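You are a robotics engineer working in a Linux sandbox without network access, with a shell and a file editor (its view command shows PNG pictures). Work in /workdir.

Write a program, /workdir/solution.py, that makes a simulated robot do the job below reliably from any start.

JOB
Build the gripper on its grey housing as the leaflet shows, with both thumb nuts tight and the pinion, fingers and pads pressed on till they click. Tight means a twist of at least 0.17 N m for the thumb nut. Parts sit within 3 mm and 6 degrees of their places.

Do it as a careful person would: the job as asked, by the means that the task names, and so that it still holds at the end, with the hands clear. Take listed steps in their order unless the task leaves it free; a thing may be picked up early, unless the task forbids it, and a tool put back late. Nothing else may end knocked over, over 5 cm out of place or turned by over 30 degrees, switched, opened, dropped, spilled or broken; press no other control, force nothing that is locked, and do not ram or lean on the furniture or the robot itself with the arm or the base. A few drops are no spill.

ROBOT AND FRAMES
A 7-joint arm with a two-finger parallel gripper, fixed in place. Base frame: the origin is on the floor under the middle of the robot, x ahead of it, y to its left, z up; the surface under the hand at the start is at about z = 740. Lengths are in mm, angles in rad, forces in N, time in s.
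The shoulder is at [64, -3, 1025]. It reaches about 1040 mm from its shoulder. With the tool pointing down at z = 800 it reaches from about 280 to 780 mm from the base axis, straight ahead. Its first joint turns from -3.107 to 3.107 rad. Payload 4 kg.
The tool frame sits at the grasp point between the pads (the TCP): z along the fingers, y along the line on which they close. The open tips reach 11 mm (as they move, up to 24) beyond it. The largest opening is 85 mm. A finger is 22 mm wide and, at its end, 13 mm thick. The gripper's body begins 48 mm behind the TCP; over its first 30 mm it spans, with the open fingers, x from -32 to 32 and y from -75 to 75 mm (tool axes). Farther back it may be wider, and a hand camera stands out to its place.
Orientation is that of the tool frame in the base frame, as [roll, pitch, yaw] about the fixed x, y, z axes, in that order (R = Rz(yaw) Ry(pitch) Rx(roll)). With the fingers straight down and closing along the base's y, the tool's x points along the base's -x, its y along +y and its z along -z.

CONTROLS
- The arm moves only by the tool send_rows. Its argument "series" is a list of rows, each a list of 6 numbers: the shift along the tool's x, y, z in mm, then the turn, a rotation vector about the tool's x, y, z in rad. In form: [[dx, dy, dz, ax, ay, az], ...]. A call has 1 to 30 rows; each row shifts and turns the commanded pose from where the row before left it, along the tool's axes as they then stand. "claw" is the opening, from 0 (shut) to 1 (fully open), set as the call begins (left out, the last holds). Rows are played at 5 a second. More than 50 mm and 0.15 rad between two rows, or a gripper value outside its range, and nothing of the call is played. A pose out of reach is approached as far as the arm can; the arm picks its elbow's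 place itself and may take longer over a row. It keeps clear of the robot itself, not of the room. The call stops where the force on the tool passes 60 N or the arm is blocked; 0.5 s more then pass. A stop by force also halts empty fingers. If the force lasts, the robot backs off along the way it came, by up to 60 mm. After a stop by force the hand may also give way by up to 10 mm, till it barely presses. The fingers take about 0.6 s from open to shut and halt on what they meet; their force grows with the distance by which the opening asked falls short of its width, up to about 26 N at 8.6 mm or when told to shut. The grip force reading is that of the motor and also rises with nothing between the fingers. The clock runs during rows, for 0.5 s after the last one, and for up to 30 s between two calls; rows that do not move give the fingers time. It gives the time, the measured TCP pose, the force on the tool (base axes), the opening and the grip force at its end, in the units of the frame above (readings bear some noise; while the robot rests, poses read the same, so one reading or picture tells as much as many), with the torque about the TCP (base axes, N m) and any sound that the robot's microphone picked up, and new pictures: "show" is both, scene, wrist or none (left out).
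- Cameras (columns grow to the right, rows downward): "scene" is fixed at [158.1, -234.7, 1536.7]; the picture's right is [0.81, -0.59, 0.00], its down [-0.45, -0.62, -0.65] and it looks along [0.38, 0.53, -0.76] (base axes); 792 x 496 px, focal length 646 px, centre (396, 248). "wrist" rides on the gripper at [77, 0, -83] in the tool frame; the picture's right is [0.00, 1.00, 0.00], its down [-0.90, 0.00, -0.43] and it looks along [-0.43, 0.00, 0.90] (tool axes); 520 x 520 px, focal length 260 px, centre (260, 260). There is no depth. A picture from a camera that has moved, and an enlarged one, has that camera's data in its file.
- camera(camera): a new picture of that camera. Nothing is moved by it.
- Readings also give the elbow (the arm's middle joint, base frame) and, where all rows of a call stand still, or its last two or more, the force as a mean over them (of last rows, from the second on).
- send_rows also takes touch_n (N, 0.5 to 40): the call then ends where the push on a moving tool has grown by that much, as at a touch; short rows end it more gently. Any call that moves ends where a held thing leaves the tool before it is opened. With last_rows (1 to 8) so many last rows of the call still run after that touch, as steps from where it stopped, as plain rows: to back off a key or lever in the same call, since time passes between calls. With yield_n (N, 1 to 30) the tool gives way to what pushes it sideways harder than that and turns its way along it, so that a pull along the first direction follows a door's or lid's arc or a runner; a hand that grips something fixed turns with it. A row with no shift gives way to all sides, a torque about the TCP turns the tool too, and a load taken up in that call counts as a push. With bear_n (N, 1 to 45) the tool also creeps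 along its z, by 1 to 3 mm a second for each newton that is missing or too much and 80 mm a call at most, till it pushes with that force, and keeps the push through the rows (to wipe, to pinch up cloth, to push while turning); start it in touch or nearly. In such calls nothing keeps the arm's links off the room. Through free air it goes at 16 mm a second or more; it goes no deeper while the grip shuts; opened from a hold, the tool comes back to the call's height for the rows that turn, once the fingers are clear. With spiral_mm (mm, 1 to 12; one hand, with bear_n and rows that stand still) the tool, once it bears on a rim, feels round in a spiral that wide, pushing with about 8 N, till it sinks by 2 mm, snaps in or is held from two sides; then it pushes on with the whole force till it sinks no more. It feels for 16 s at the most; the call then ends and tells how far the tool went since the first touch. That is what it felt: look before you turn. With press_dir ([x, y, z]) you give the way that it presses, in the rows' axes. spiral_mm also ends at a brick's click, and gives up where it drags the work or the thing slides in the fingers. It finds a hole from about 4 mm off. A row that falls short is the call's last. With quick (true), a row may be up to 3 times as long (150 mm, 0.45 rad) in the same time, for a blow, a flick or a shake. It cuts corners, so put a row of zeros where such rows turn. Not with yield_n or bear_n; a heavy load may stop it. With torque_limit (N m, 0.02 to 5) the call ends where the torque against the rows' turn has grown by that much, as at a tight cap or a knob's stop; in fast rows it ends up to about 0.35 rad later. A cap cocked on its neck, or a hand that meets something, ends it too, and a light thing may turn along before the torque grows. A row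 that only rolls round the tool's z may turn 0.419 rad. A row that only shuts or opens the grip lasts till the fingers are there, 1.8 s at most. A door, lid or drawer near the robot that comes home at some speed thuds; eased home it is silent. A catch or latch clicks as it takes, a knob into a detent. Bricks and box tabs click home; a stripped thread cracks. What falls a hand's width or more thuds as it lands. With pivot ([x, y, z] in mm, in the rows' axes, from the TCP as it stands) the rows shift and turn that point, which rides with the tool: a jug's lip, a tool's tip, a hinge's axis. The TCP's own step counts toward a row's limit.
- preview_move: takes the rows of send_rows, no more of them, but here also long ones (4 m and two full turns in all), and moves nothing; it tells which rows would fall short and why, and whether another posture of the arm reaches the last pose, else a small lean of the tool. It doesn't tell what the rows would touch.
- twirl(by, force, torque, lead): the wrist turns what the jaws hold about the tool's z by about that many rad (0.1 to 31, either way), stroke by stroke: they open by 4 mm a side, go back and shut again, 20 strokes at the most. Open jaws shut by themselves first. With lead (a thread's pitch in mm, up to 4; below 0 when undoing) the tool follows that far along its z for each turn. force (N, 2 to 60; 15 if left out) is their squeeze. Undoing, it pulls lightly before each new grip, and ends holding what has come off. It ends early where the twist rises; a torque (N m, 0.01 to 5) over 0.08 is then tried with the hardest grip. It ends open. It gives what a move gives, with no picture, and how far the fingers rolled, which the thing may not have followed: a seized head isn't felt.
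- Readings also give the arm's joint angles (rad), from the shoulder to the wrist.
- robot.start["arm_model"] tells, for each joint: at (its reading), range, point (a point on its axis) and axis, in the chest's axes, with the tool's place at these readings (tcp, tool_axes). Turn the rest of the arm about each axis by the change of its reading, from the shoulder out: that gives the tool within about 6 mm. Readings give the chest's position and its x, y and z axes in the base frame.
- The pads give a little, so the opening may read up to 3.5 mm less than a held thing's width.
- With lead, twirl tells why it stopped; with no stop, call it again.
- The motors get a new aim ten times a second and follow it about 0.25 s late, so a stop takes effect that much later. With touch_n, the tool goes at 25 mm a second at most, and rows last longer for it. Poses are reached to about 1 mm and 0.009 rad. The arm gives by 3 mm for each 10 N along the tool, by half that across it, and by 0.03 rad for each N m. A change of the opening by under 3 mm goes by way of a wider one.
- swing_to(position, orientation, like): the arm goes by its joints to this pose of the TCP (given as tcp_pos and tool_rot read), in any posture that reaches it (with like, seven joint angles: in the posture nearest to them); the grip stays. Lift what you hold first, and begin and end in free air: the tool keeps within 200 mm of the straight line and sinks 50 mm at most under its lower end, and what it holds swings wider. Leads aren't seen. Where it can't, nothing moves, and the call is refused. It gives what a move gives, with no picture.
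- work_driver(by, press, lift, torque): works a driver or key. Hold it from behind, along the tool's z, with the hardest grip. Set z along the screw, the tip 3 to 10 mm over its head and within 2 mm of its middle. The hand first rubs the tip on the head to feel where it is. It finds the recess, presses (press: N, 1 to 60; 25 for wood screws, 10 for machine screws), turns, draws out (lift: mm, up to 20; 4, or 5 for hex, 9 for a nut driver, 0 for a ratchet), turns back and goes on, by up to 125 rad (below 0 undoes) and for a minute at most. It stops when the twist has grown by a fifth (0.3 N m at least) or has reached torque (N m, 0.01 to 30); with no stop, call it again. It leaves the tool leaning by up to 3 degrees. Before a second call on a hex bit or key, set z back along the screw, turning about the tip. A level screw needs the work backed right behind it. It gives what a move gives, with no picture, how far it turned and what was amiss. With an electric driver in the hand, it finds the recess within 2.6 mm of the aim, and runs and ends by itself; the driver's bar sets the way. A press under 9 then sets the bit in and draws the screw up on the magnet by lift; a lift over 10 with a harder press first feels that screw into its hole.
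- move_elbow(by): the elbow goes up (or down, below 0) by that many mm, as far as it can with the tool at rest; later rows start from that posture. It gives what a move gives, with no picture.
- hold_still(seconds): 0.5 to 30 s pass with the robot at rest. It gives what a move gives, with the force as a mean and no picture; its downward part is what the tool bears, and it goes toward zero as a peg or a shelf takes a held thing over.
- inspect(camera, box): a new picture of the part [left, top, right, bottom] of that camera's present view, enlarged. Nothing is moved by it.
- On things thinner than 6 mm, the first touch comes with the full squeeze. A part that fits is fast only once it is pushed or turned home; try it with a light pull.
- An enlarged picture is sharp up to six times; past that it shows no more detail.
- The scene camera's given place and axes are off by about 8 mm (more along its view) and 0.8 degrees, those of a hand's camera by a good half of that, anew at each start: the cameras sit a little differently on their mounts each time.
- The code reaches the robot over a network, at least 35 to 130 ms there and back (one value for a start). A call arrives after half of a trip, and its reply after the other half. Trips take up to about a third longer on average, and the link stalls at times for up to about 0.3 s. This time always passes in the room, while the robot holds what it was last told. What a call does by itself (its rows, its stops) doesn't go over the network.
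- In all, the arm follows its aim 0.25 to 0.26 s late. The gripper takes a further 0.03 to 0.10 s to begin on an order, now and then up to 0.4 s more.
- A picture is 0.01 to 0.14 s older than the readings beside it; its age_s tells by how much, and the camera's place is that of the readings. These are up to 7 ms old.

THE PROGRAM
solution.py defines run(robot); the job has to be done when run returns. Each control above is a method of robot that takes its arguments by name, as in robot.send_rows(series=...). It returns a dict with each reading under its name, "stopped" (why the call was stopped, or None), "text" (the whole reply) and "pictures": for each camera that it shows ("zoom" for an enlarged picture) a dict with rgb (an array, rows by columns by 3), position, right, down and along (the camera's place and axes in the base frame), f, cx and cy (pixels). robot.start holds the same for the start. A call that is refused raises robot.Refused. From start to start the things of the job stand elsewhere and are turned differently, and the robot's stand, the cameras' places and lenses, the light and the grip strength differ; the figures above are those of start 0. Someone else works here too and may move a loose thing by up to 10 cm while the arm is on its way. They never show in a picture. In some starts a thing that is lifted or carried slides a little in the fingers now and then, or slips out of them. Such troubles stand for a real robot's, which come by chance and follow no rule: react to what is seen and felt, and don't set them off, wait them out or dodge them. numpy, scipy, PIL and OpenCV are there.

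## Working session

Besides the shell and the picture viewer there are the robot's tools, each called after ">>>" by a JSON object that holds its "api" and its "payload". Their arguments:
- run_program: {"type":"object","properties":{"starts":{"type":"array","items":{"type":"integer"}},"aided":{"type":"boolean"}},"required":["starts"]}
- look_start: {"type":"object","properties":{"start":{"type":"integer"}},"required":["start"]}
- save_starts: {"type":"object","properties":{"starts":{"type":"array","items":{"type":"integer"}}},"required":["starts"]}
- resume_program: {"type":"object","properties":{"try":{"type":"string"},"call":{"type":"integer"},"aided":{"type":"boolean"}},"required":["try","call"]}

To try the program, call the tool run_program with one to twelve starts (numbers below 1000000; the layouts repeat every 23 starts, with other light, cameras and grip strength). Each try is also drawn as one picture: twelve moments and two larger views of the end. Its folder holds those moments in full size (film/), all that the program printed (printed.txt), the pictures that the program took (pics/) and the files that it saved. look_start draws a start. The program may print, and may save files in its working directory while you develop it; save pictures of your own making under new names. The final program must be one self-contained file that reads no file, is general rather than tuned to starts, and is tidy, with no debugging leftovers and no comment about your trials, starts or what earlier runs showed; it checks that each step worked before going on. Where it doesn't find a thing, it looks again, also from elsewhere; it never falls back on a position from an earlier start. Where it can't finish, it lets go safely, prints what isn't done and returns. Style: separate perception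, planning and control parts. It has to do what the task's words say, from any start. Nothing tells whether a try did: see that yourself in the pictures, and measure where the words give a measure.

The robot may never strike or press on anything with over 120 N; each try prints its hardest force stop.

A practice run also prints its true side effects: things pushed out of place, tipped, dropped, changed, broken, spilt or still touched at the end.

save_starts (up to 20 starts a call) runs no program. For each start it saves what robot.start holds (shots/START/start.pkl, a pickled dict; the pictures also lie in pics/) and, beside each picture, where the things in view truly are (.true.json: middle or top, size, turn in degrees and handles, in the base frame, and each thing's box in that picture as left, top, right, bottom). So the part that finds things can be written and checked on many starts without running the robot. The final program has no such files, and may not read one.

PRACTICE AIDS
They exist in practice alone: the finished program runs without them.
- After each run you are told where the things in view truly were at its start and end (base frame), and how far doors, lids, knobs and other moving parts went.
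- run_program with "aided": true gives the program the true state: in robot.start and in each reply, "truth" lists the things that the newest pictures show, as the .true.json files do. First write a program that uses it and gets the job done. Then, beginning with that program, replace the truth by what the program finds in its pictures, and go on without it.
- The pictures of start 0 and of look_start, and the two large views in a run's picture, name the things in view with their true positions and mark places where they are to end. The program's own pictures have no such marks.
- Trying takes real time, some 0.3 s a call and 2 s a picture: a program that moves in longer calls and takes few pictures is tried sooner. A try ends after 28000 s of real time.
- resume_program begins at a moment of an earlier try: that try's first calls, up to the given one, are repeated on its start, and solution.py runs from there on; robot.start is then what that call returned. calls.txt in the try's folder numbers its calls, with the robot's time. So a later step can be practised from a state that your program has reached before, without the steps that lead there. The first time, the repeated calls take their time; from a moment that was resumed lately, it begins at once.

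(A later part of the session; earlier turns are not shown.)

View /workdir/pics/m0.png

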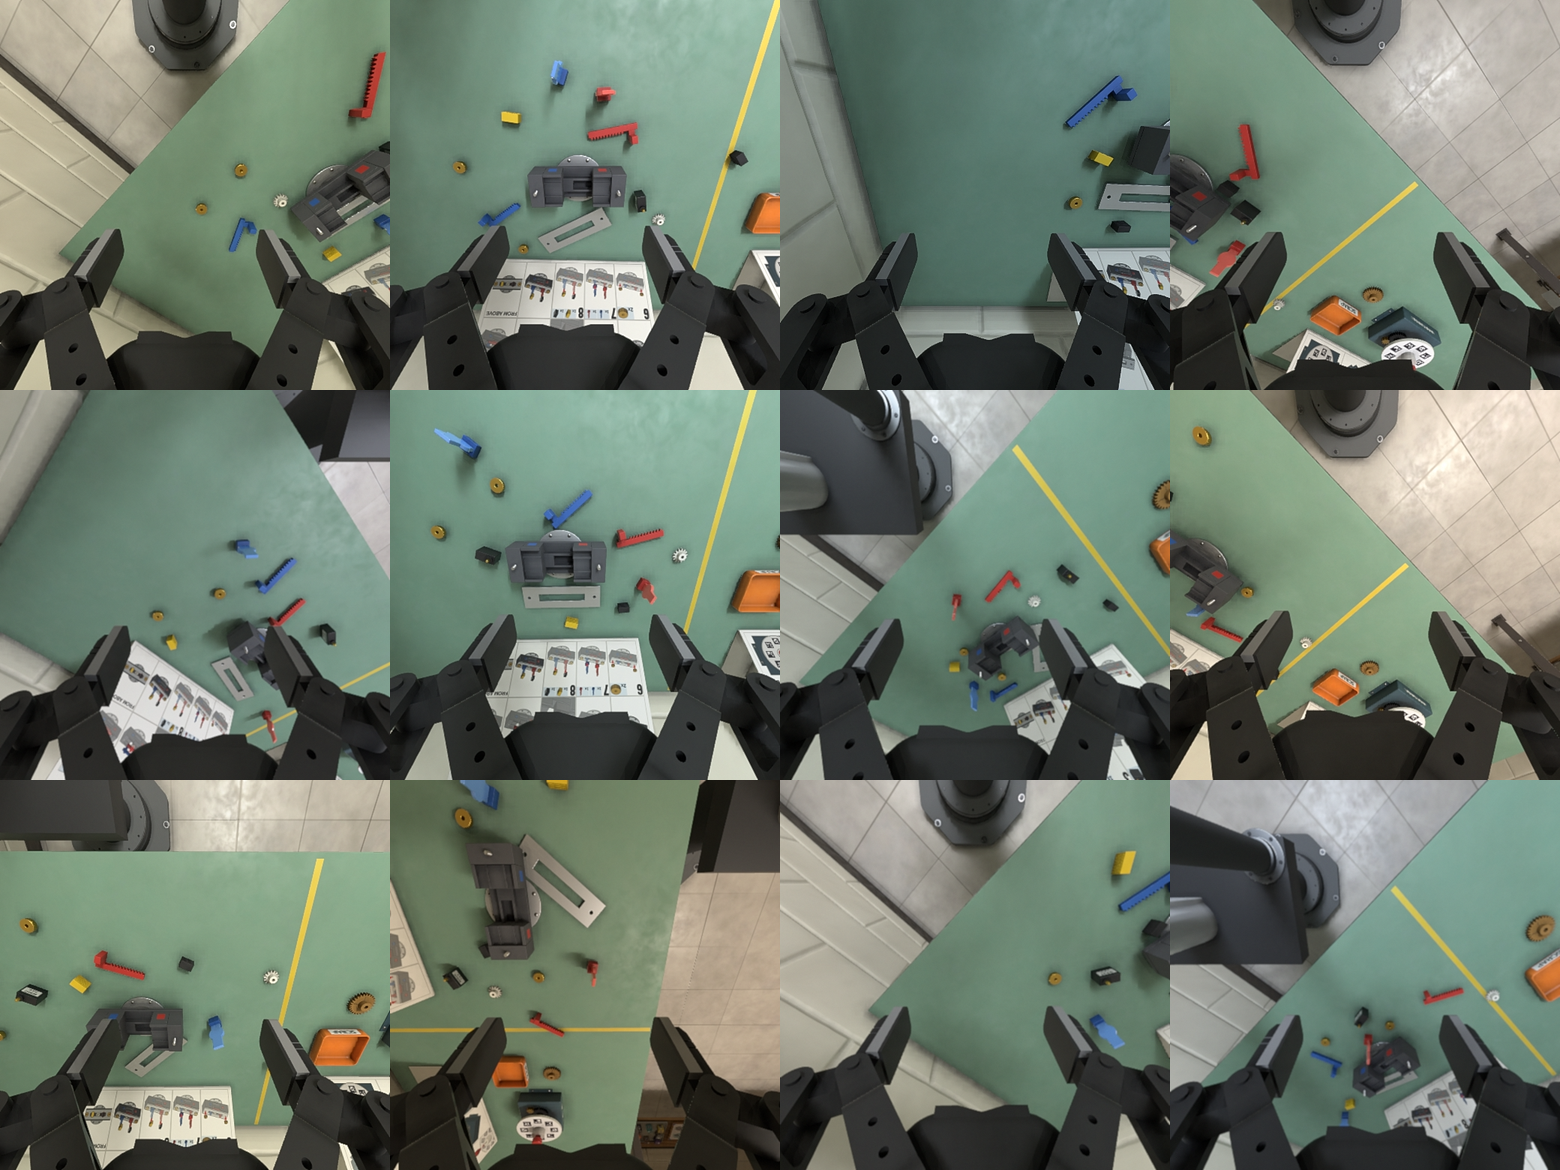

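```bash
cd /workdir; ls; wc -l src/*.py dev/*.py; cat src/10_geometry.py src/15_kit.py
```

```text
__pycache__
dev
pics
runs
shots
solution.py
src
start0
  193 src/10_geometry.py
  106 src/15_kit.py
  218 src/20_view.py
  109 src/40_arm.py
   79 dev/base0.py
   19 dev/col.py
   25 dev/dbg.py
   36 dev/dims.py
   13 dev/e1.py
   27 dev/e2.py
   66 dev/fitdims.py
   12 dev/lib.py
   13 dev/mont.py
   16 dev/ortho.py
   48 dev/t1.py
   32 dev/tri.py
 1012 total
import itertools
import time

import cv2
import numpy as np
from scipy.optimize import least_squares
from scipy.spatial.transform import Rotation

# ----------------------------------------------------------------------------
# Geometry: poses are 4x4 matrices, lengths in mm, angles in rad
# ----------------------------------------------------------------------------

X, Y, Z = np.eye(3)


def pose(p=(0, 0, 0), R=None):
    T = np.eye(4)
    T[:3, 3] = p
    if R is not None:
        T[:3, :3] = R
    return T


def turn(vector):
    return Rotation.from_rotvec(vector).as_matrix()


def turn_vector(R):
    return Rotation.from_matrix(R[:3, :3]).as_rotvec()


def flat_pose(x, y, z, yaw=0.0):
    return pose((x, y, z), turn(Z * yaw))


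def twist(v):
    """The pose of a shift v[:3] and a rotation vector v[3:]."""
    return pose(v[:3], turn(v[3:6]))


def inverse(T):
    return pose(-T[:3, :3].T @ T[:3, 3], T[:3, :3].T)


def apply(T, points):
    return np.asarray(points, float) @ T[:3, :3].T + T[:3, 3]


def shifted(T, d):
    return pose(T[:3, 3] + d, T[:3, :3])


def yaw_of(T):
    return np.arctan2(T[1, 0], T[0, 0])


def wrap(angle, period=2 * np.pi):
    return (angle + period / 2) % period - period / 2


def unit(v):
    return v / np.maximum(np.linalg.norm(v, axis=-1, keepdims=True), 1e-12)


def angle_between(a, b):
    return np.arccos(np.clip(unit(a) @ unit(b), -1, 1))


class Solid:
    """A convex prism: an anticlockwise outline drawn out from z0 to z1, with eased edges."""

    def __init__(self, outline, z0, z1, bevel=0.0, frame=None, colour=None):
        self.outline, self.z = np.array(outline, float), (z0, z1)
        self.bevel, self.colour = bevel, colour
        self.frame = np.eye(4) if frame is None else frame
        side = unit(np.roll(self.outline, -1, 0) - self.outline)
        self.sides = np.c_[side[:, 1], -side[:, 0], np.zeros(len(side))]
        normals = np.vstack([self.sides, Z, -Z])
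        offsets = np.r_[(self.sides[:, :2] * self.outline).sum(1), z1, -z0]
        self.normals = normals @ self.frame[:3, :3].T
        self.offsets = offsets + self.normals @ self.frame[:3, 3]
        self.corners = apply(self.frame, [(*c, z) for z in self.z for c in self.outline])

    def edges(self, eye, step):
        """Points on the edges, with the edge's direction and the normals of its two faces."""
        out = []
        for i, a in enumerate(self.outline):
            b, n = self.outline[(i + 1) % len(self.outline)], self.sides[i]
            out += [line((*a, self.z[1]), (*b, self.z[1]), step, n, Z),
                    line((*a, self.z[0]), (*b, self.z[0]), step, n, -Z),
                    line((*a, self.z[0]), (*a, self.z[1]), step, n, self.sides[i - 1])]
        return np.vstack(out)

    def hit(self, eye, rays):
        """Where the rays enter the solid (inf if they miss it), and the normal there."""
        slope = rays @ self.normals.T
        room = self.offsets - self.normals @ eye
        t = room / np.where(np.abs(slope) < 1e-9, 1e-9, slope)
        entry = np.where(slope <= -1e-9, t, -np.inf)
        near, far = entry.max(1), np.where(slope > -1e-9, t, np.inf).min(1)
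        return np.where((near < far) & (near > 0), near, np.inf), self.normals[entry.argmax(1)]


class Cylinder(Solid):
    def __init__(self, x, y, radius, z0, z1, bevel=0.0, frame=None, colour=None):
        a = np.linspace(0, 2 * np.pi, 24, endpoint=False)
        outline = np.c_[x + radius * np.cos(a), y + radius * np.sin(a)]
        super().__init__(outline, z0, z1, bevel, frame, colour)
        self.centre, self.radius = np.array([x, y, 0.0]), radius

    def edges(self, eye, step):
        out = [ring(*self.centre[:2], self.z[1], self.radius, step, Z),
               ring(*self.centre[:2], self.z[0], self.radius, step, -Z)]
        d = (apply(inverse(self.frame), eye) - self.centre)[:2]
        if np.hypot(*d) > 1.5 * self.radius:
            for sign in (1, -1):
                a = np.arctan2(d[1], d[0]) + sign * np.arccos(self.radius / np.hypot(*d))
                n = np.array([np.cos(a), np.sin(a), 0])
                foot = self.centre + self.radius * n
                out.append(line(foot + Z * self.z[0], foot + Z * self.z[1], step, n, n))
        return np.vstack(out)


def box(x0, x1, y0, y1, z0, z1, bevel=0.0, colour=None):
    (x0, x1), (y0, y1) = sorted((x0, x1)), sorted((y0, y1))
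    return Solid([(x0, y0), (x1, y0), (x1, y1), (x0, y1)], z0, z1, bevel, colour=colour)


def line(a, b, step, n1=Z, n2=Z):
    a, b = np.array(a, float), np.array(b, float)
    count = max(1, int(np.linalg.norm(b - a) / step))
    points = a + (np.arange(count)[:, None] + 0.5) / count * (b - a)
    return np.hstack([points, np.tile(np.r_[unit(b - a), n1, n2], (count, 1))])


def ring(x, y, z, radius, step, face=Z):
    a = np.linspace(0, 2 * np.pi, max(12, int(6.3 * radius / step)), endpoint=False)
    n = np.c_[np.cos(a), np.sin(a), 0 * a]
    return np.hstack([n * radius + (x, y, z), np.cross(Z, n), n, np.tile(face, (len(a), 1))])


def cast(solids, eye, rays):
    """Distance to the first solid along each ray, its normal there and its index."""
    depth, normal = np.full(len(rays), np.inf), np.zeros((len(rays), 3))
    which = np.full(len(rays), -1)
    for i, solid in enumerate(solids):
        t, n = solid.hit(eye, rays)
        nearer = t < depth - 1e-3
        depth[nearer], normal[nearer], which[nearer] = t[nearer], n[nearer], i
    return depth, normal, which


class Shape:
    """A part's model: solids, and marks (rims of holes, borders of labels) on their faces."""

    def __init__(self, solids, marks=(), step=1.5, hidden=()):
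        self.solids, self.step = list(solids), step
        self.marks, self.hidden = list(marks), list(hidden)
        self.corners = np.vstack([s.corners for s in self.solids + self.hidden])
        self.low, self.high = self.corners.min(0), self.corners.max(0)
        self.middle = (self.low + self.high) / 2

    def edges(self, eye):
        """All edge points, sharp and as the eye sees the eased edge, with their directions."""
        parts = []
        for s in self.solids:
            e = s.edges(eye, self.step).reshape(-1, 4, 3) @ s.frame[:3, :3].T
            e[:, 0] += s.frame[:3, 3]
            eased = (e[:, 3] @ s.frame[:3, 2] > -0.5) | (s.z[0] <= 0)
            parts.append(np.c_[e.reshape(-1, 12), s.bevel * eased, np.zeros(len(e))])
        parts += [np.c_[m, np.zeros(len(m)), np.ones(len(m))] for m in self.marks]
        e = np.vstack(parts)
        sharp, along, n1, n2, bevel = e[:, :3], e[:, 3:6], e[:, 6:9], e[:, 9:12], e[:, 12:13]
        ray = unit(sharp - eye)
        across = unit(np.cross(along, ray))
        across *= np.where(((n1 + n2) * across).sum(1) < 0, -1, 1)[:, None]
        facing = np.sort([-(n1 * ray).sum(1), -(n2 * ray).sum(1)], axis=0)
        crease = facing[0] > 0.25
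        grazed = (facing[0] < -0.5) & (np.abs(facing[1]) < 0.15) & (e[:, 13] == 0)
        inner = sharp - bevel * (n1 + n2) / (1 + (n1 * n2).sum(1, keepdims=True))
        eased = inner + bevel * np.where(crease[:, None], unit(n1 + n2), across)
        return sharp[~grazed], eased[~grazed], along[~grazed], across[~grazed], e[~grazed, 13] > 0

    def visible(self, eye, sharp, across, is_mark):
        """Which edge points show as a step in the picture, and which of them as the outline."""
        solids = self.solids + self.hidden
        dist = np.linalg.norm(sharp - eye, axis=1)
        d1, n1, w1 = cast(solids, eye, unit(sharp + 0.25 * across - eye))
        d2, n2, w2 = cast(solids, eye, unit(sharp - 0.25 * across - eye))
        d1, d2 = np.minimum(d1, 1e6), np.minimum(d2, 1e6)
        here = np.abs(np.minimum(d1, d2) - dist) < 1.5
        differs = ((n1 * n2).sum(1) < 0.8) | (np.abs(d1 - d2) > 2.0)
        return here & (differs | is_mark), np.maximum(d1, d2) >= 1e6


# ----------------------------------------------------------------------------
# The kit. The housing's frame lies on the bench under the servo's shaft, with x towards the
# blue mark and both marks on the -y face. Each part's frame lies in its underside.
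# ----------------------------------------------------------------------------

CHANNEL_Z, DECK_Z, STUD_X, STUD_TOP = 63.8, 74.3, 80.0, 89.1
POST_X, POST_HEIGHT, TOOTH_ANGLE = 38.0, 34.0, np.pi / 7


def frame_marks(corners, step):
    return [line(corners[i - 1], corners[i], step) for i in range(len(corners))]


def housing_shape():
    solids = [box(-94.1, 94.1, -35, 35, 16.4, 25.2, 0.8, "grey"),
              box(10.6, 31.2, -10.5, 10.5, 25.2, 39.7, 0, "grey"),
              box(-33, -30.9, -10.5, 10.5, 25.2, 39.7, 0, "grey")]
    marks = []
    for k in (1, -1):
        solids += [box(k * 66.1, k * 94.1, -35, 35, 25.2, DECK_Z, 0.8, "grey"),
                   box(k * 31.2, k * 66.1, -35, 35, 25.2, CHANNEL_Z, 0.8, "grey"),
                   box(-31.2, 31.2, k * 10.5, k * 15.1, 25.2, 39.7, 0, "grey"),
                   Cylinder(k * STUD_X, 0, 2.95, DECK_Z, STUD_TOP, 0.9, colour="grey")]
        for j in (1, -1):
            solids += [box(k * 31.2, k * 66.1, j * 29.05, j * 35, CHANNEL_Z, 72.2, 0.5, "grey"),
                       box(k * 31.2, k * 66.1, j * 12.2, j * 15.9, CHANNEL_Z, 66.1, 0.3, "grey")]
        square = [(k * 50.15 + a * 8.1, -35.1, 45.6 + b * 8.1)
                  for a, b in ((1, 1), (1, -1), (-1, -1), (-1, 1))]
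        marks += frame_marks(square, 2.0)
    return Shape(solids, marks, 2.0, hidden=[Cylinder(0, 0, 56, 0, 5.2, colour="grey")])


def servo_shape():
    return Shape([box(-19.88, 19.88, -9.88, 9.88, 0, 35.9, 0.8, "black"),
                  Cylinder(10, 0, 6.95, 35.9, 40.9, 0.3, colour="black"),
                  Cylinder(10, 0, 2.95, 40.9, 48.9, 1.3, colour="yellow")], step=1.0)


def pinion_shape():
    tooth = [(11.3, -1.35), (14, -1.35), (16, -0.45), (16, 0.45), (14, 1.35), (11.3, 1.35)]
    solids = [Cylinder(0, 0, 8.05, 7.1, 18.1, 0.4, colour="white"),
              Cylinder(0, 0, 11.6, 0, 7.1, colour="white")]
    solids += [Solid(tooth, 0, 7.1, 0, flat_pose(0, 0, 0, i * TOOTH_ANGLE), "white")
               for i in range(14)]
    return Shape(solids, [ring(0, 0, 18.1, 3.3, 1.0)], 1.0)


def rack_shape(colour):
    solids = [box(-6, 6, -7.5, 7.5, 0, POST_HEIGHT, 0.8, colour),
              box(-12.1, 88, -28.4, -16.4, 0, 9.8, 0.4, colour),
              box(-6, 6, -16.4, -7.5, 3, 9.8, 0.3, colour)]
    for x in 19.1 + 2 * np.pi * np.arange(11):
        tooth = [(x - 2.15, -16.4), (x + 2.15, -16.4), (x + 0.5, -11.8), (x - 0.5, -11.8)]
        solids.append(Solid(tooth, 2, 9.8, colour=colour))
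    return Shape(solids, step=1.2)


def cover_shape():
    solids = [box(-94, 94, k * 9.55, k * 29, 0, 7.9, 0.15, "white") for k in (1, -1)]
    solids += [box(k * 56.2, k * 94, -9.55, 9.55, 0, 7.9, 0.15, "white") for k in (1, -1)]
    return Shape(solids, [ring(k * STUD_X, 0, 7.9, 3.8, 1.5) for k in (1, -1)], 2.0)


def nut_shape():
    return Shape([Cylinder(0, 0, 12.45, 0, 14, 0.5, colour="yellow")],
                 [ring(0, 0, z, 3.25, 1.0) for z in (0, 14)], 1.0)


def finger_shape(colour, half_width):
    sideways = pose(R=np.array([Y, Z, X]).T)
    return Shape([box(-11, 11, -12.5, 12.5, 0, 18.6, 0.8, colour),
                  box(-3, 3, -half_width, half_width, 18.6, 86, 0.8, colour),
                  Cylinder(0, 45.8, 17, -2.95, 2.95, 0.2, sideways, colour)], step=1.2)


def pad_shape(colour, half_length):
    return Shape([box(-8.15, 8.15, -half_length, half_length, 0, 23.9, 0.8, colour)], step=1.0)


# ----------------------------------------------------------------------------
# The hand, in the tool frame
# ----------------------------------------------------------------------------

FULL_OPENING = 85.0


def tip_reach(opening):
    """How far the fingertips stand beyond the TCP: they swing on links 57.5 mm long."""
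    return np.sqrt(57.5 ** 2 - (opening / 2 - 5.6) ** 2) - 33.0


def hand_solids(opening):
    """The two fingers and the palm."""
    h, tip = opening / 2, tip_reach(opening)
    solids = [box(-36, 36, -43, 43, -140, -60)]
    for k in (1, -1):
        along_x = pose(R=np.array([k * Y, Z, k * X]).T)
        pad = [(h, tip), (h, tip - 38), (h + 16, tip - 38), (h + 13, tip)]
        knuckle = [(h + 0.5, tip - 36), (h + 0.5, tip - 50), (h + 32, tip - 58),
                   (h + 32, tip - 46), (h + 15, tip - 33)]
        links = [(h + 1, tip - 43), (6, -80), (70, -90), (max(h + 32, 50), tip - 52)]
        solids += [Solid(pad, -11, 11, frame=along_x), Solid(knuckle, -14, 14, frame=along_x),
                   Solid(links, -20, 20, frame=along_x)]
    return solids
```

```bash
cd /workdir; cat src/20_view.py src/40_arm.py
```

```text
# ----------------------------------------------------------------------------
# Perception: pictures, and the fit of a model's edges to them
# ----------------------------------------------------------------------------

def stated_camera(picture):
    axes = np.array([picture["right"], picture["down"], picture["along"]], float).T
    return pose(picture["position"], Rotation.from_matrix(axes).as_matrix())


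class View:
    """A picture, its camera's pose, and the (solids, pose) pairs that may hide things in it."""

    def __init__(self, picture, camera, screens=()):
        self.rgb = np.asarray(picture["rgb"])
        self.camera, self.screens = camera, list(screens)
        self.f = float(picture["f"])
        self.centre = np.array([picture["cx"], picture["cy"]], float) - 0.5
        self.size = np.array(self.rgb.shape[1::-1])
        self.tone = cv2.GaussianBlur(np.sqrt(self.rgb.astype(np.float32) + 8) * 16, (0, 0), 0.9)

    @property
    def eye(self):
        return self.camera[:3, 3]

    def project(self, points, camera=None):
        q = apply(inverse(self.camera if camera is None else camera), points)
        return q[..., :2] / np.maximum(q[..., 2:], 1.0) * self.f + self.centre

    def rays(self, pixels):
        q = (np.asarray(pixels, float) - self.centre) / self.f
        return unit(np.concatenate([q, np.ones_like(q[..., :1])], -1) @ self.camera[:3, :3].T)

    def on_level(self, pixels, z):
        rays = self.rays(pixels)
        return self.eye + rays * ((z - self.eye[2]) / np.minimum(rays[..., 2:], -1e-3))

    def inside(self, pixels, margin=0):
        return ((pixels >= margin) & (pixels <= self.size - 1 - margin)).all(-1)

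    def sample(self, image, pixels):
        p = pixels.astype(np.float32)
        return cv2.remap(image, p[..., 0], p[..., 1], cv2.INTER_LINEAR,
                         borderMode=cv2.BORDER_REPLICATE)


class EdgeScan:
    """The picture's contrast across each visible edge of a model at a supposed pose."""

    def __init__(self, view, shape, T, reach, screens=()):
        self.view = view
        eye = apply(inverse(T), view.eye)
        sharp, eased, along, across, is_mark = shape.edges(eye)
        keep, outline = shape.visible(eye, sharp, across, is_mark)
        world = apply(T, eased)
        for solids, frame in view.screens + list(screens):
            local_eye, local = apply(inverse(frame), view.eye), apply(inverse(frame), world)
            depth = cast(solids, local_eye, unit(local - local_eye))[0]
            keep &= depth > np.linalg.norm(local - local_eye, axis=1) - 1.0
        pixels = view.project(world)
        tangent = view.project(apply(T, eased + 0.1 * along)) - pixels
        self.scale = view.f / np.linalg.norm(apply(T, shape.middle) - view.eye)
        keep &= view.inside(pixels, 3) & (np.linalg.norm(tangent, axis=1) > 0.03 * self.scale)
        self.index, self.points, self.pixels = np.flatnonzero(keep), eased[keep], pixels[keep]
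        self.outline = outline[keep]
        tangent = unit(tangent[keep])
        self.normal = np.c_[tangent[:, 1], -tangent[:, 0]]
        self.half = int(np.ceil(reach * self.scale)) + 2
        self.strength = np.zeros((len(self.points), 2 * self.half + 1), np.float32)
        if len(self.points):
            self._measure(tangent)

    def _measure(self, tangent):
        steps = np.arange(-self.half - 1, self.half + 2)[None, :, None]
        grid = self.pixels[:, None] + steps * self.normal[:, None]
        spread = np.clip(0.4 * self.scale, 1.0, 3.0)
        rows = [self.view.sample(self.view.tone, grid + k * spread * tangent[:, None])
                for k in (-1, 0, 1)]
        profile = sum(rows) / 3
        across = np.linalg.norm(profile[:, 2:] - profile[:, :-2], axis=2) / 2
        lengthwise = np.linalg.norm(rows[2] - rows[0], axis=2)[:, 1:-1] / (2 * spread)
        self.strength = np.maximum(across - lengthwise, 0)

    def offsets(self, T, camera=None):
        """How far each edge point moves across its edge (pixels) with the model at T."""
        moved = self.view.project(apply(T, self.points), camera) - self.pixels
        return (moved * self.normal).sum(1)

    def score(self, moves, slope, blur):
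        """The mean edge evidence after each of the moves, which shift the edges by `slope`."""
        every = 1 + len(self.points) // 500
        evidence = (self.strength / (self.strength + 4))[::every]
        evidence = cv2.GaussianBlur(evidence, (0, 1), max(0.5, blur * self.scale))
        offsets = moves.astype(np.float32) @ slope[::every].T.astype(np.float32)
        columns = np.clip(offsets + (self.half + 0.5), 0, 2 * self.half).astype(np.int32)
        return evidence[np.arange(len(evidence)), columns].mean(-1)

    def match(self, expected, width):
        """For each point, the offset of the best edge near the expected one, and its weight."""
        s = self.strength
        left, mid, right = s[:, :-2], s[:, 1:-1], s[:, 2:]
        place = np.arange(1, s.shape[1] - 1) - self.half \
            + 0.5 * (left - right) / np.minimum(left - 2 * mid + right, -1e-6)
        sigma = max(1.0, width * self.scale)
        worth = mid * ((mid >= left) & (mid > right) & (mid > 1.2))
        worth = worth * np.exp(-0.5 * np.minimum(((place - expected[:, None]) / sigma) ** 2, 99))
        rows, best = np.arange(len(s)), worth.argmax(1)
        found = worth[rows, best] > 0.2
        weight = np.where(found, mid[rows, best] / (mid[rows, best] + 4), 0)
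        return np.where(found, place[rows, best], expected), weight


class Fit:
    """A fitted pose, and the shares of the model's edges and outline that the pictures show."""

    def __init__(self, T, scans):
        self.T = T
        hits, outline = [], []
        for scan in scans:
            offset, weight = scan.match(scan.offsets(T), 0.3)
            close = np.abs(offset - scan.offsets(T)) < max(0.35 * scan.scale, 0.9)
            hits.append(close & (weight > 0.3))
            outline.append(scan.outline)
        hits, outline = np.concatenate(hits), np.concatenate(outline)
        self.count = len(hits)
        self.share = hits.mean() if self.count else 0.0
        self.outline_share = hits[outline].mean() if outline.any() else 0.0


def robust_step(jacobian, misfit, weight, width, deviation, sigma):
    """One Gauss-Newton step on edge misfits (mm), drawn towards a prior."""
    weight = weight / (1 + (misfit / (0.5 * width)) ** 2)
    prior = (0.6 / np.maximum(sigma, 1e-6)) ** 2
    normal = jacobian.T @ (jacobian * weight[:, None]) + np.diag(prior)
    return np.linalg.solve(normal, jacobian.T @ (weight * misfit) - prior * deviation)


def fit_pose(views, shape, T, search, sigma, axes=None, screens=(), pivot=None):
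    """Fit a model's edges near pose T.

    The six freedoms are shifts along and turns about `axes`, at the point `pivot`. Each is
    first searched over +-search on a grid, then refined under a prior of spread sigma.
    """
    frame = pose(apply(T, shape.middle) if pivot is None else pivot, axes)
    arm = np.linalg.norm(apply(T, shape.corners) - frame[:3, 3], axis=1).max()
    lever = np.array([1, 1, 1, arm, arm, arm])

    def at(v):
        return frame @ twist(v) @ inverse(frame) @ T

    def scan_at(v, reach):
        scans = [EdgeScan(view, shape, at(v), reach, screens) for view in views]
        scans = [s for s in scans if len(s.points)]
        slopes = [np.array([s.offsets(at(v + d)) for d in np.diag(0.01 / lever)]).T * lever / 0.01
                  for s in scans]
        return scans, slopes

    v, span = np.zeros(6), np.array(search, float) * lever
    while span.max() > 0:
        step = max(0.6, span.max() / 8)
        scans, slopes = scan_at(v, np.linalg.norm(span) + step)
        if not scans:
            break
        ticks = [np.arange(-np.rint(s / step), np.rint(s / step) + 1) * step for s in span]
        grid = np.array(list(itertools.product(*ticks))) / lever
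        score = sum(len(s.points) * s.score(grid, j, 0.5 * step) for s, j in zip(scans, slopes))
        v = v + grid[score.argmax()]
        span = np.minimum(span, 1.5 * step) * (step > 0.6)
    for width in (0.8, 0.5, 0.35, 0.3):
        scans, slopes = scan_at(v, 3 * width)
        if not scans:
            return None
        origin = v
        for _ in range(2):
            misfit, weight = [], []
            for s, j in zip(scans, slopes):
                offset, w = s.match(j @ (v - origin), width)
                misfit.append((offset - j @ (v - origin)) / s.scale)
                weight.append(w)
            jacobian = np.vstack([j / s.scale for s, j in zip(scans, slopes)])
            v = v + robust_step(jacobian, np.concatenate(misfit), np.concatenate(weight), width,
                                v, np.array(sigma, float))
    return Fit(at(v), scans)


def calibrate(shots, mount, shape, T):
    """The hand camera's mount and a level, fixed thing's pose, from (view, tool pose) pairs."""
    seen = []
    for view, tool in shots:
        view.camera = tool @ mount
        rough = fit_pose([view], shape, T, (12, 12, 12, 0, 0, 0), (20, 20, 20, 0.02, 0.02, 0.05))
        seen.append(inverse(view.camera) @ rough.T)

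    def unpack(v):
        return mount @ twist(v[:6]), shifted(T, v[6:9]) @ flat_pose(0, 0, 0, v[9])

    def disagreement(v):
        m, t = unpack(v)
        gaps = [apply(tool @ m @ s, shape.corners[::9]) - apply(t, shape.corners[::9])
                for (_, tool), s in zip(shots, seen)]
        return np.r_[np.ravel(gaps), 0.2 * v[:3]]

    v = least_squares(disagreement, np.zeros(10), loss="soft_l1", f_scale=0.5).x
    nudge = np.array([1, 1, 1, 0.01, 0.01, 0.01, 1, 1, 1, 0.01]) * 0.01
    for width in (1.0, 0.6, 0.4, 0.3, 0.3):
        rows, scans = [], []
        m, t = unpack(v)
        for view, tool in shots:
            view.camera = tool @ m
            scan = EdgeScan(view, shape, t, 3 * width)
            offset, weight = scan.match(np.zeros(len(scan.points)), width)
            slope = [scan.offsets(t2, tool @ m2) for m2, t2 in map(unpack, v + np.diag(nudge))]
            rows.append(np.c_[np.array(slope).T / nudge / scan.scale, offset / scan.scale, weight])
            scans.append(scan)
        rows = np.vstack(rows)
        v = v + robust_step(rows[:, :10], rows[:, 10], rows[:, 11], width, v, 2000 * nudge)
    return m, Fit(t, scans), [Fit(t, [scan]).share for scan in scans]


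# ----------------------------------------------------------------------------
# Control: the arm
# ----------------------------------------------------------------------------

STILL = [0.0] * 6
GIVE = np.array([0.15, 0.15, 0.3])


class Kinematics:
    """The arm's posture with the elbow straight up, from the link lengths of its model."""

    def __init__(self, start):
        model = start["arm_model"]
        points = np.array(model["point"]) + start["chest position"]
        tcp = np.array(model["tcp"]) + start["chest position"]
        self.shoulder = np.r_[points[0, :2], points[1, 2]]
        self.upper, self.fore, self.hand = (np.linalg.norm(a - b) for a, b in (
            (points[3], points[1]), (points[5], points[3]), (tcp, points[5])))
        self.limits = np.array(model["range"])

    def posture(self, T):
        """Joint angles for a tool pose, or None where it is out of easy reach."""
        w = T[:3, 3] - self.hand * T[:3, 2] - self.shoulder
        bend = (w @ w - self.upper ** 2 - self.fore ** 2) / (2 * self.upper * self.fore)
        if not np.cos(self.limits[3, 1] - 0.06) < bend < np.cos(0.32):
            return None
        q1, q4 = np.arctan2(w[1], w[0]), np.arccos(bend)
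        q2 = np.arctan2(np.hypot(w[0], w[1]), w[2]) \
            - np.arctan2(self.fore * np.sin(q4), self.upper + self.fore * bend)
        m = (turn(Z * q1) @ turn(Y * (q2 + q4))).T @ T[:3, :3] * (-1, -1, 1)
        q = np.array([q1, q2, 0, q4, -np.arctan2(m[1, 2], m[0, 2]),
                      np.arccos(np.clip(m[2, 2], -1, 1)), -np.arctan2(m[2, 1], -m[2, 0])])
        easy = abs(q[4]) < 1.5 and 0.15 < q[5] < self.limits[5, 1] - 0.05
        return q if easy and abs(q[6]) < self.limits[6, 1] - 0.08 else None

    def tool(self, q):
        base = turn(Z * q[0])
        upper, fore = base @ turn(Y * q[1]), base @ turn(Y * (q[1] + q[3]))
        R = fore @ turn(-Z * q[4]) @ turn(Y * q[5]) @ turn(Z * (np.pi - q[6]))
        return pose(self.shoulder + self.upper * upper[:, 2] + self.fore * fore[:, 2]
                    + self.hand * R[:, 2], R)


class Arm:
    """Moves and readings. `T` is the measured tool pose and `aim` the commanded one."""

    def __init__(self, robot):
        self.robot, self.kinematics = robot, Kinematics(robot.start)
        self.read(robot.start)
        self.aim = self.T
        picture = robot.start["pictures"]["wrist"]
        self.mount = inverse(self.T) @ stated_camera(picture)
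        self.lens = View(picture, self.T @ self.mount)

    def read(self, reply):
        self.reply = reply
        self.T = pose(reply["tcp_pos"], Rotation.from_euler("xyz", reply["tool_rot"]).as_matrix())
        self.opening, self.joints = reply["opening"], np.array(reply["joint angles"])
        self.force = np.array(reply.get("mean force", reply["force"]))
        return reply

    def send(self, rows, end=None, **options):
        """Play rows; `end` is the commanded pose after them if nothing stops or bends them."""
        reply = self.read(self.robot.send_rows(series=np.round(rows, 5).tolist(), **options))
        if end is None or reply["stopped"]:
            end = self.T @ pose(-GIVE * (self.T[:3, :3].T @ self.force))
        self.aim = end
        return reply

    def line(self, T, speed=200.0, rest=0, **options):
        """Go straight to a tool pose, at a speed in mm/s, and stay there for `rest` rows."""
        shift = T[:3, 3] - self.aim[:3, 3]
        spin = turn_vector(inverse(self.aim) @ T)
        count = int(np.clip(np.ceil(max(np.linalg.norm(shift) * 5 / speed,
                                        np.linalg.norm(spin) / 0.12)), 1, 30 - rest))
        rows = [np.r_[(self.aim[:3, :3] @ turn(spin * i / count)).T @ shift, spin] / count
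                for i in range(count)]
        return self.send(rows + [STILL] * rest, T, **options)

    def swing(self, T):
        like = self.kinematics.posture(T)
        angles = Rotation.from_matrix(T[:3, :3]).as_euler("xyz")
        reply = self.read(self.robot.swing_to(
            position=T[:3, 3].tolist(), orientation=angles.tolist(),
            like=(self.joints if like is None else like).tolist()))
        self.aim = self.T if reply["stopped"] else T
        return reply

    def grip(self, opening):
        return self.send([STILL], self.aim, claw=float(np.clip(opening / FULL_OPENING, 0, 1)))

    def rest(self, seconds=0.5):
        return self.read(self.robot.hold_still(seconds=seconds))

    def picture(self, points=None):
        """A picture of the hand camera: all of its view, or enlarged round the points."""
        camera = self.T @ self.mount
        if points is None:
            picture = self.robot.camera(camera="wrist")["pictures"]["wrist"]
        else:
            pixels = self.lens.project(points, camera)
            low, high, size = pixels.min(0), pixels.max(0), self.lens.size.min()
            side = int(np.clip((high - low).max(), size / 6, size))
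            corner = np.clip(np.rint((low + high - side) / 2), 0, self.lens.size - side)
            window = [int(v) for v in (*corner, *(corner + side))]
            picture = self.robot.inspect(camera="wrist", box=window)["pictures"]["zoom"]
        return View(picture, camera, [(hand_solids(self.opening), self.T)])
```

```bash
cd /workdir; cat dev/dbg.py dev/t1.py dev/e2.py dev/mk.sh dev/lib.py dev/last.sh dev/mont.py
```

```text
import pickle, os
def draw(v,shape,T,gain=1.3,screens=(),im=None):
    e=EdgeScan(v,shape,T,1,screens)
    if im is None: im=np.clip(v.rgb*gain,0,255).astype(np.uint8).copy()
    o,w=e.match(np.zeros(len(e.points)),.3)
    for p,a,b in zip(e.pixels,o,w): cv2.circle(im,tuple(np.rint(p*16).astype(int).tolist()),14,(255,255,0) if b>0.3 and abs(a)<max(.9,.35*e.scale) else (255,0,255),-1,cv2.LINE_AA,4)
    return im
_n=[0]
def show(name,im):
    _n[0]+=1; cv2.imwrite(f'd{_n[0]:03d}_{name}.png',im[...,::-1])
def P6(T): return np.round(T[:3,3],2).tolist(),np.round(turn_vector(T),4).tolist()
class Spy:
    def __init__(s,r): s.r=r; s.start=r.start; s.Refused=r.Refused; s.n=0
    def __getattr__(s,k):
        f=getattr(s.r,k)
        def g(**a):
            d=f(**a); s.n+=1
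            if 'tcp_pos' in d:
                known=('time_s','tcp_pos','tool_rot','force','ft_torque','opening','finger_force','joint angles','elbow','chest','mean force','joints allow')
                extra=[l for l in d['text'].split('\n') if not l.startswith(known)]
                o={x:y for x,y in a.items() if x not in('series','like','position','orientation')}
                print(f"  #{s.n} {k[:5]} {o or ''} t={d['time_s']} p={d['tcp_pos']} F={d.get('mean force',d['force'])} o={d['opening']}",*extra)
            return d
        return g
DOWN=np.diag([-1.,1,-1])
def look_pose(arm,pt,yaw,lean,dist,ray=Z):
    R=turn(lean)@turn(Z*yaw)@DOWN
    return pose(pt-R@(arm.mount[:3,3]+dist*unit(np.array(ray,float))),R)
def setup(robot,H):
    a=Arm(robot); hs=housing_shape(); shots=[]
    c=apply(H,(0,0,65)); az=np.arctan2(c[1],c[0]-60); rad=np.array([np.cos(az),np.sin(az),0]); tan=np.cross(Z,rad)
    for yaw,lean,dist,ray in ((.6,-.4*tan,220,Z),(1.5,0*Z,250,(0,.55,1)),(1.9,.4*rad,220,(-.2,0,1)),(3.14,0*Z,250,(0,-.55,1)),(3.14,0*Z,250,(0,.55,1)),(4.4,-.4*rad,220,(-.2,0,1)),(4.8,0*Z,250,(0,-.55,1))):
        T=look_pose(a,c,az+yaw,lean,dist,ray)
        a.swing(T); shots.append((a.picture(apply(H,hs.corners*1.1)),a.T))
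    t=time.time()
    m0=a.mount
    a.mount,f,sh=calibrate(shots,a.mount,hs,H); print('cal',time.time()-t,P6(a.mount),P6(f.T),sh)
    show('cal',np.hstack([draw(v,hs,f.T) for v,_ in shots[:3]]))
    return a,f.T
def truth(robot,name,k=0,off=(0,0)):
    t=[t for t in robot.start['truth'] if t['name']==name][k]
    return flat_pose(*t['centre'][:2],740,np.radians(t['yaw']))@pose((*off,0))
def locate(a,shape,T,yaw,name):
    a.swing(look_pose(a,apply(T,shape.middle),yaw,0*Z,max(215,240-shape.middle[2]+0),(-.15,0,1)))
    v=a.picture(apply(T,shape.middle+(shape.corners-shape.middle)*1.4))
    f=fit_pose([v],shape,T,(4,4,0,0,0,.05),(5,5,.01,1e-4,1e-4,.1))
    print(name,P6(f.T),f.share,f.outline_share); return f.T
def inhand(a,shape,G,name):
    T=a.T@G; v=a.picture(apply(T,shape.middle+(shape.corners-shape.middle)*1.3))
    f=fit_pose([v],shape,T,(2,0,2,0,.05,0),(2,.5,2,.02,.05,.02),a.T[:3,:3])
    G2=inverse(a.T)@f.T
    print('inhand',name,P6(inverse(G)@G2),f.share,f.outline_share,f.count); show(name,draw(v,shape,f.T)); return G2
def pick(a,shape,T,site,cyaw,width,name,zt=900):
    g0=pose(np.array(site)+Z*tip_reach(width),turn(Z*cyaw)@DOWN); g=T@g0
    if a.kinematics.posture(g) is None: print('UNREACH',name)
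    a.swing(pose((*g[:2,3],zt),g[:3,:3])); a.grip(width+14); a.swing(shifted(g,Z*30))
    v=a.picture(apply(T,shape.middle+(shape.corners-shape.middle)*1.3))
    f=fit_pose([v],shape,T,(3,3,0,0,0,.04),(5,5,.01,1e-4,1e-4,.1)); T=f.T; g=T@g0; print(name,P6(T),f.share)
    a.line(g,touch_n=8,rest=2); print('err',P6(inverse(g)@a.T))
    G=inverse(a.T)@T
    a.grip(0); G[1,3]=(inverse(g)@T)[1,3]
    a.line(pose((*g[:2,3],zt),g[:3,:3]),rest=2)
    inhand(a,shape,G,name); return G
def where(a,G,P): print('   part off',P6(inverse(P)@a.T@G))
def hover(a,G,P,h):
    T=P@inverse(G); a.swing(pose((*T[:2,3],max(a.T[2,3],T[2,3]+h+20)),T[:3,:3])); a.swing(shifted(T,Z*h)); where(a,G,P); return T
def release(a,w):
    a.grip(w+10); a.line(shifted(a.aim,Z*70),rest=1)
def check(a,shape,P,name,scr=()):
    v=a.picture(apply(P,shape.middle+(shape.corners-shape.middle)*1.5))
    f=fit_pose([v],shape,P,(2,0,2,0,0,0),(2,1,3,.02,.02,.1),screens=scr)
    print('placed',name,P6(inverse(P)@f.T),f.share); show(name+'_placed',draw(v,shape,f.T,screens=scr))
def run(robot):
    robot=Spy(robot)
    a,H=setup(robot,flat_pose(574,223,740,-1.56))
    pickle.dump((a.mount,H),open('state.pkl','wb'))
    scr=[(housing_shape().solids,H)]
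    s=servo_shape()
    G=pick(a,s,truth(robot,'servo'),(0,0,18),np.pi,20,'servo')
    P=H@pose((-10,0,26)); T=hover(a,G,P,17)
    a.line(shifted(T,-Z*6),touch_n=6,rest=2); where(a,G,P)
    release(a,20); check(a,s,P,'servo',scr)
    s=pinion_shape()
    G=pick(a,s,truth(robot,'pinion'),(0,0,8.5),8*TOOTH_ANGLE,16,'pinion')
    P=H@flat_pose(0,0,66.9,-7*TOOTH_ANGLE); T=hover(a,G,P,11)
    a.line(shifted(T,-Z*6),touch_n=5,rest=2); where(a,G,P)
    for n in (10,18,26):
        a.send([STILL]*10,bear_n=n); where(a,G,P)
    a.line(a.T,rest=2); where(a,G,P)
    release(a,16); check(a,s,P,'pinion',scr)
    for k,(c,yaw) in enumerate((('red',0),('blue',np.pi))):
        s=rack_shape(c)
        G=pick(a,s,truth(robot,'toothed rack',k,(-38,10.5)),(0,0,14),np.pi/2,12,c)
        P=H@flat_pose(0,0,0,yaw)@pose((-38,0,CHANNEL_Z)); T=hover(a,G,P,14)
        a.line(shifted(T,-Z*6),touch_n=4,rest=2); where(a,G,P)
        a.send([STILL]*8,bear_n=6); where(a,G,P)
        inhand(a,s,G,c+'in')
        a.line(a.T,rest=2)
        release(a,12); check(a,s,P,c,scr)
#!/bin/bash
cd /workdir; cat src/1*.py src/20*.py src/40*.py dev/dbg.py dev/t1.py dev/$1 > solution.py; python3 -m py_compile solution.py
import glob,json,pickle,sys
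for f in sorted(glob.glob('/workdir/src/[1-4]*.py')): exec(compile(open(f).read(),f,'exec'))
exec(open('/workdir/dev/dbg.py').read())
sys.path.insert(0,'/workdir/dev')
from mont import mont
def load(i):
    d=pickle.load(open(f'/workdir/shots/{i}/start.pkl','rb'))
    t={}
    for c in('scene','wrist'):
        for x in json.load(open(f'/workdir/shots/{i}/pics/000_{c}.true.json'))['things']:
            t.setdefault((x['name'],*x['centre']),x)[c]=x.get('box')
    return d,list(t.values())
#!/bin/bash
R=$(ls -d /workdir/runs/* | tail -1); echo $R; cut -c1-${1:-230} $R/printed.txt | tail -n ${2:-80}
import sys,glob
from PIL import Image
def mont(files,out,cols=3,size=None):
    import os
    if os.path.exists(out): os.remove(out)
    ims=[Image.open(f).convert('RGB') if isinstance(f,str) else Image.fromarray(f) for f in files]
    if size: ims=[i.resize((size,int(size*i.size[1]/i.size[0])),Image.LANCZOS) for i in ims]
    w=max(i.size[0] for i in ims);h=max(i.size[1] for i in ims)
    W=Image.new('RGB',(w*cols,h*((len(ims)+cols-1)//cols)))
    for j,x in enumerate(ims): W.paste(x,((j%cols)*w,(j//cols)*h))
    W.save(out); print(W.size)
if __name__=='__main__':
    mont(sys.argv[3:],'/workdir/pics/m0.png',int(sys.argv[1]),int(sys.argv[2]) or None)
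```

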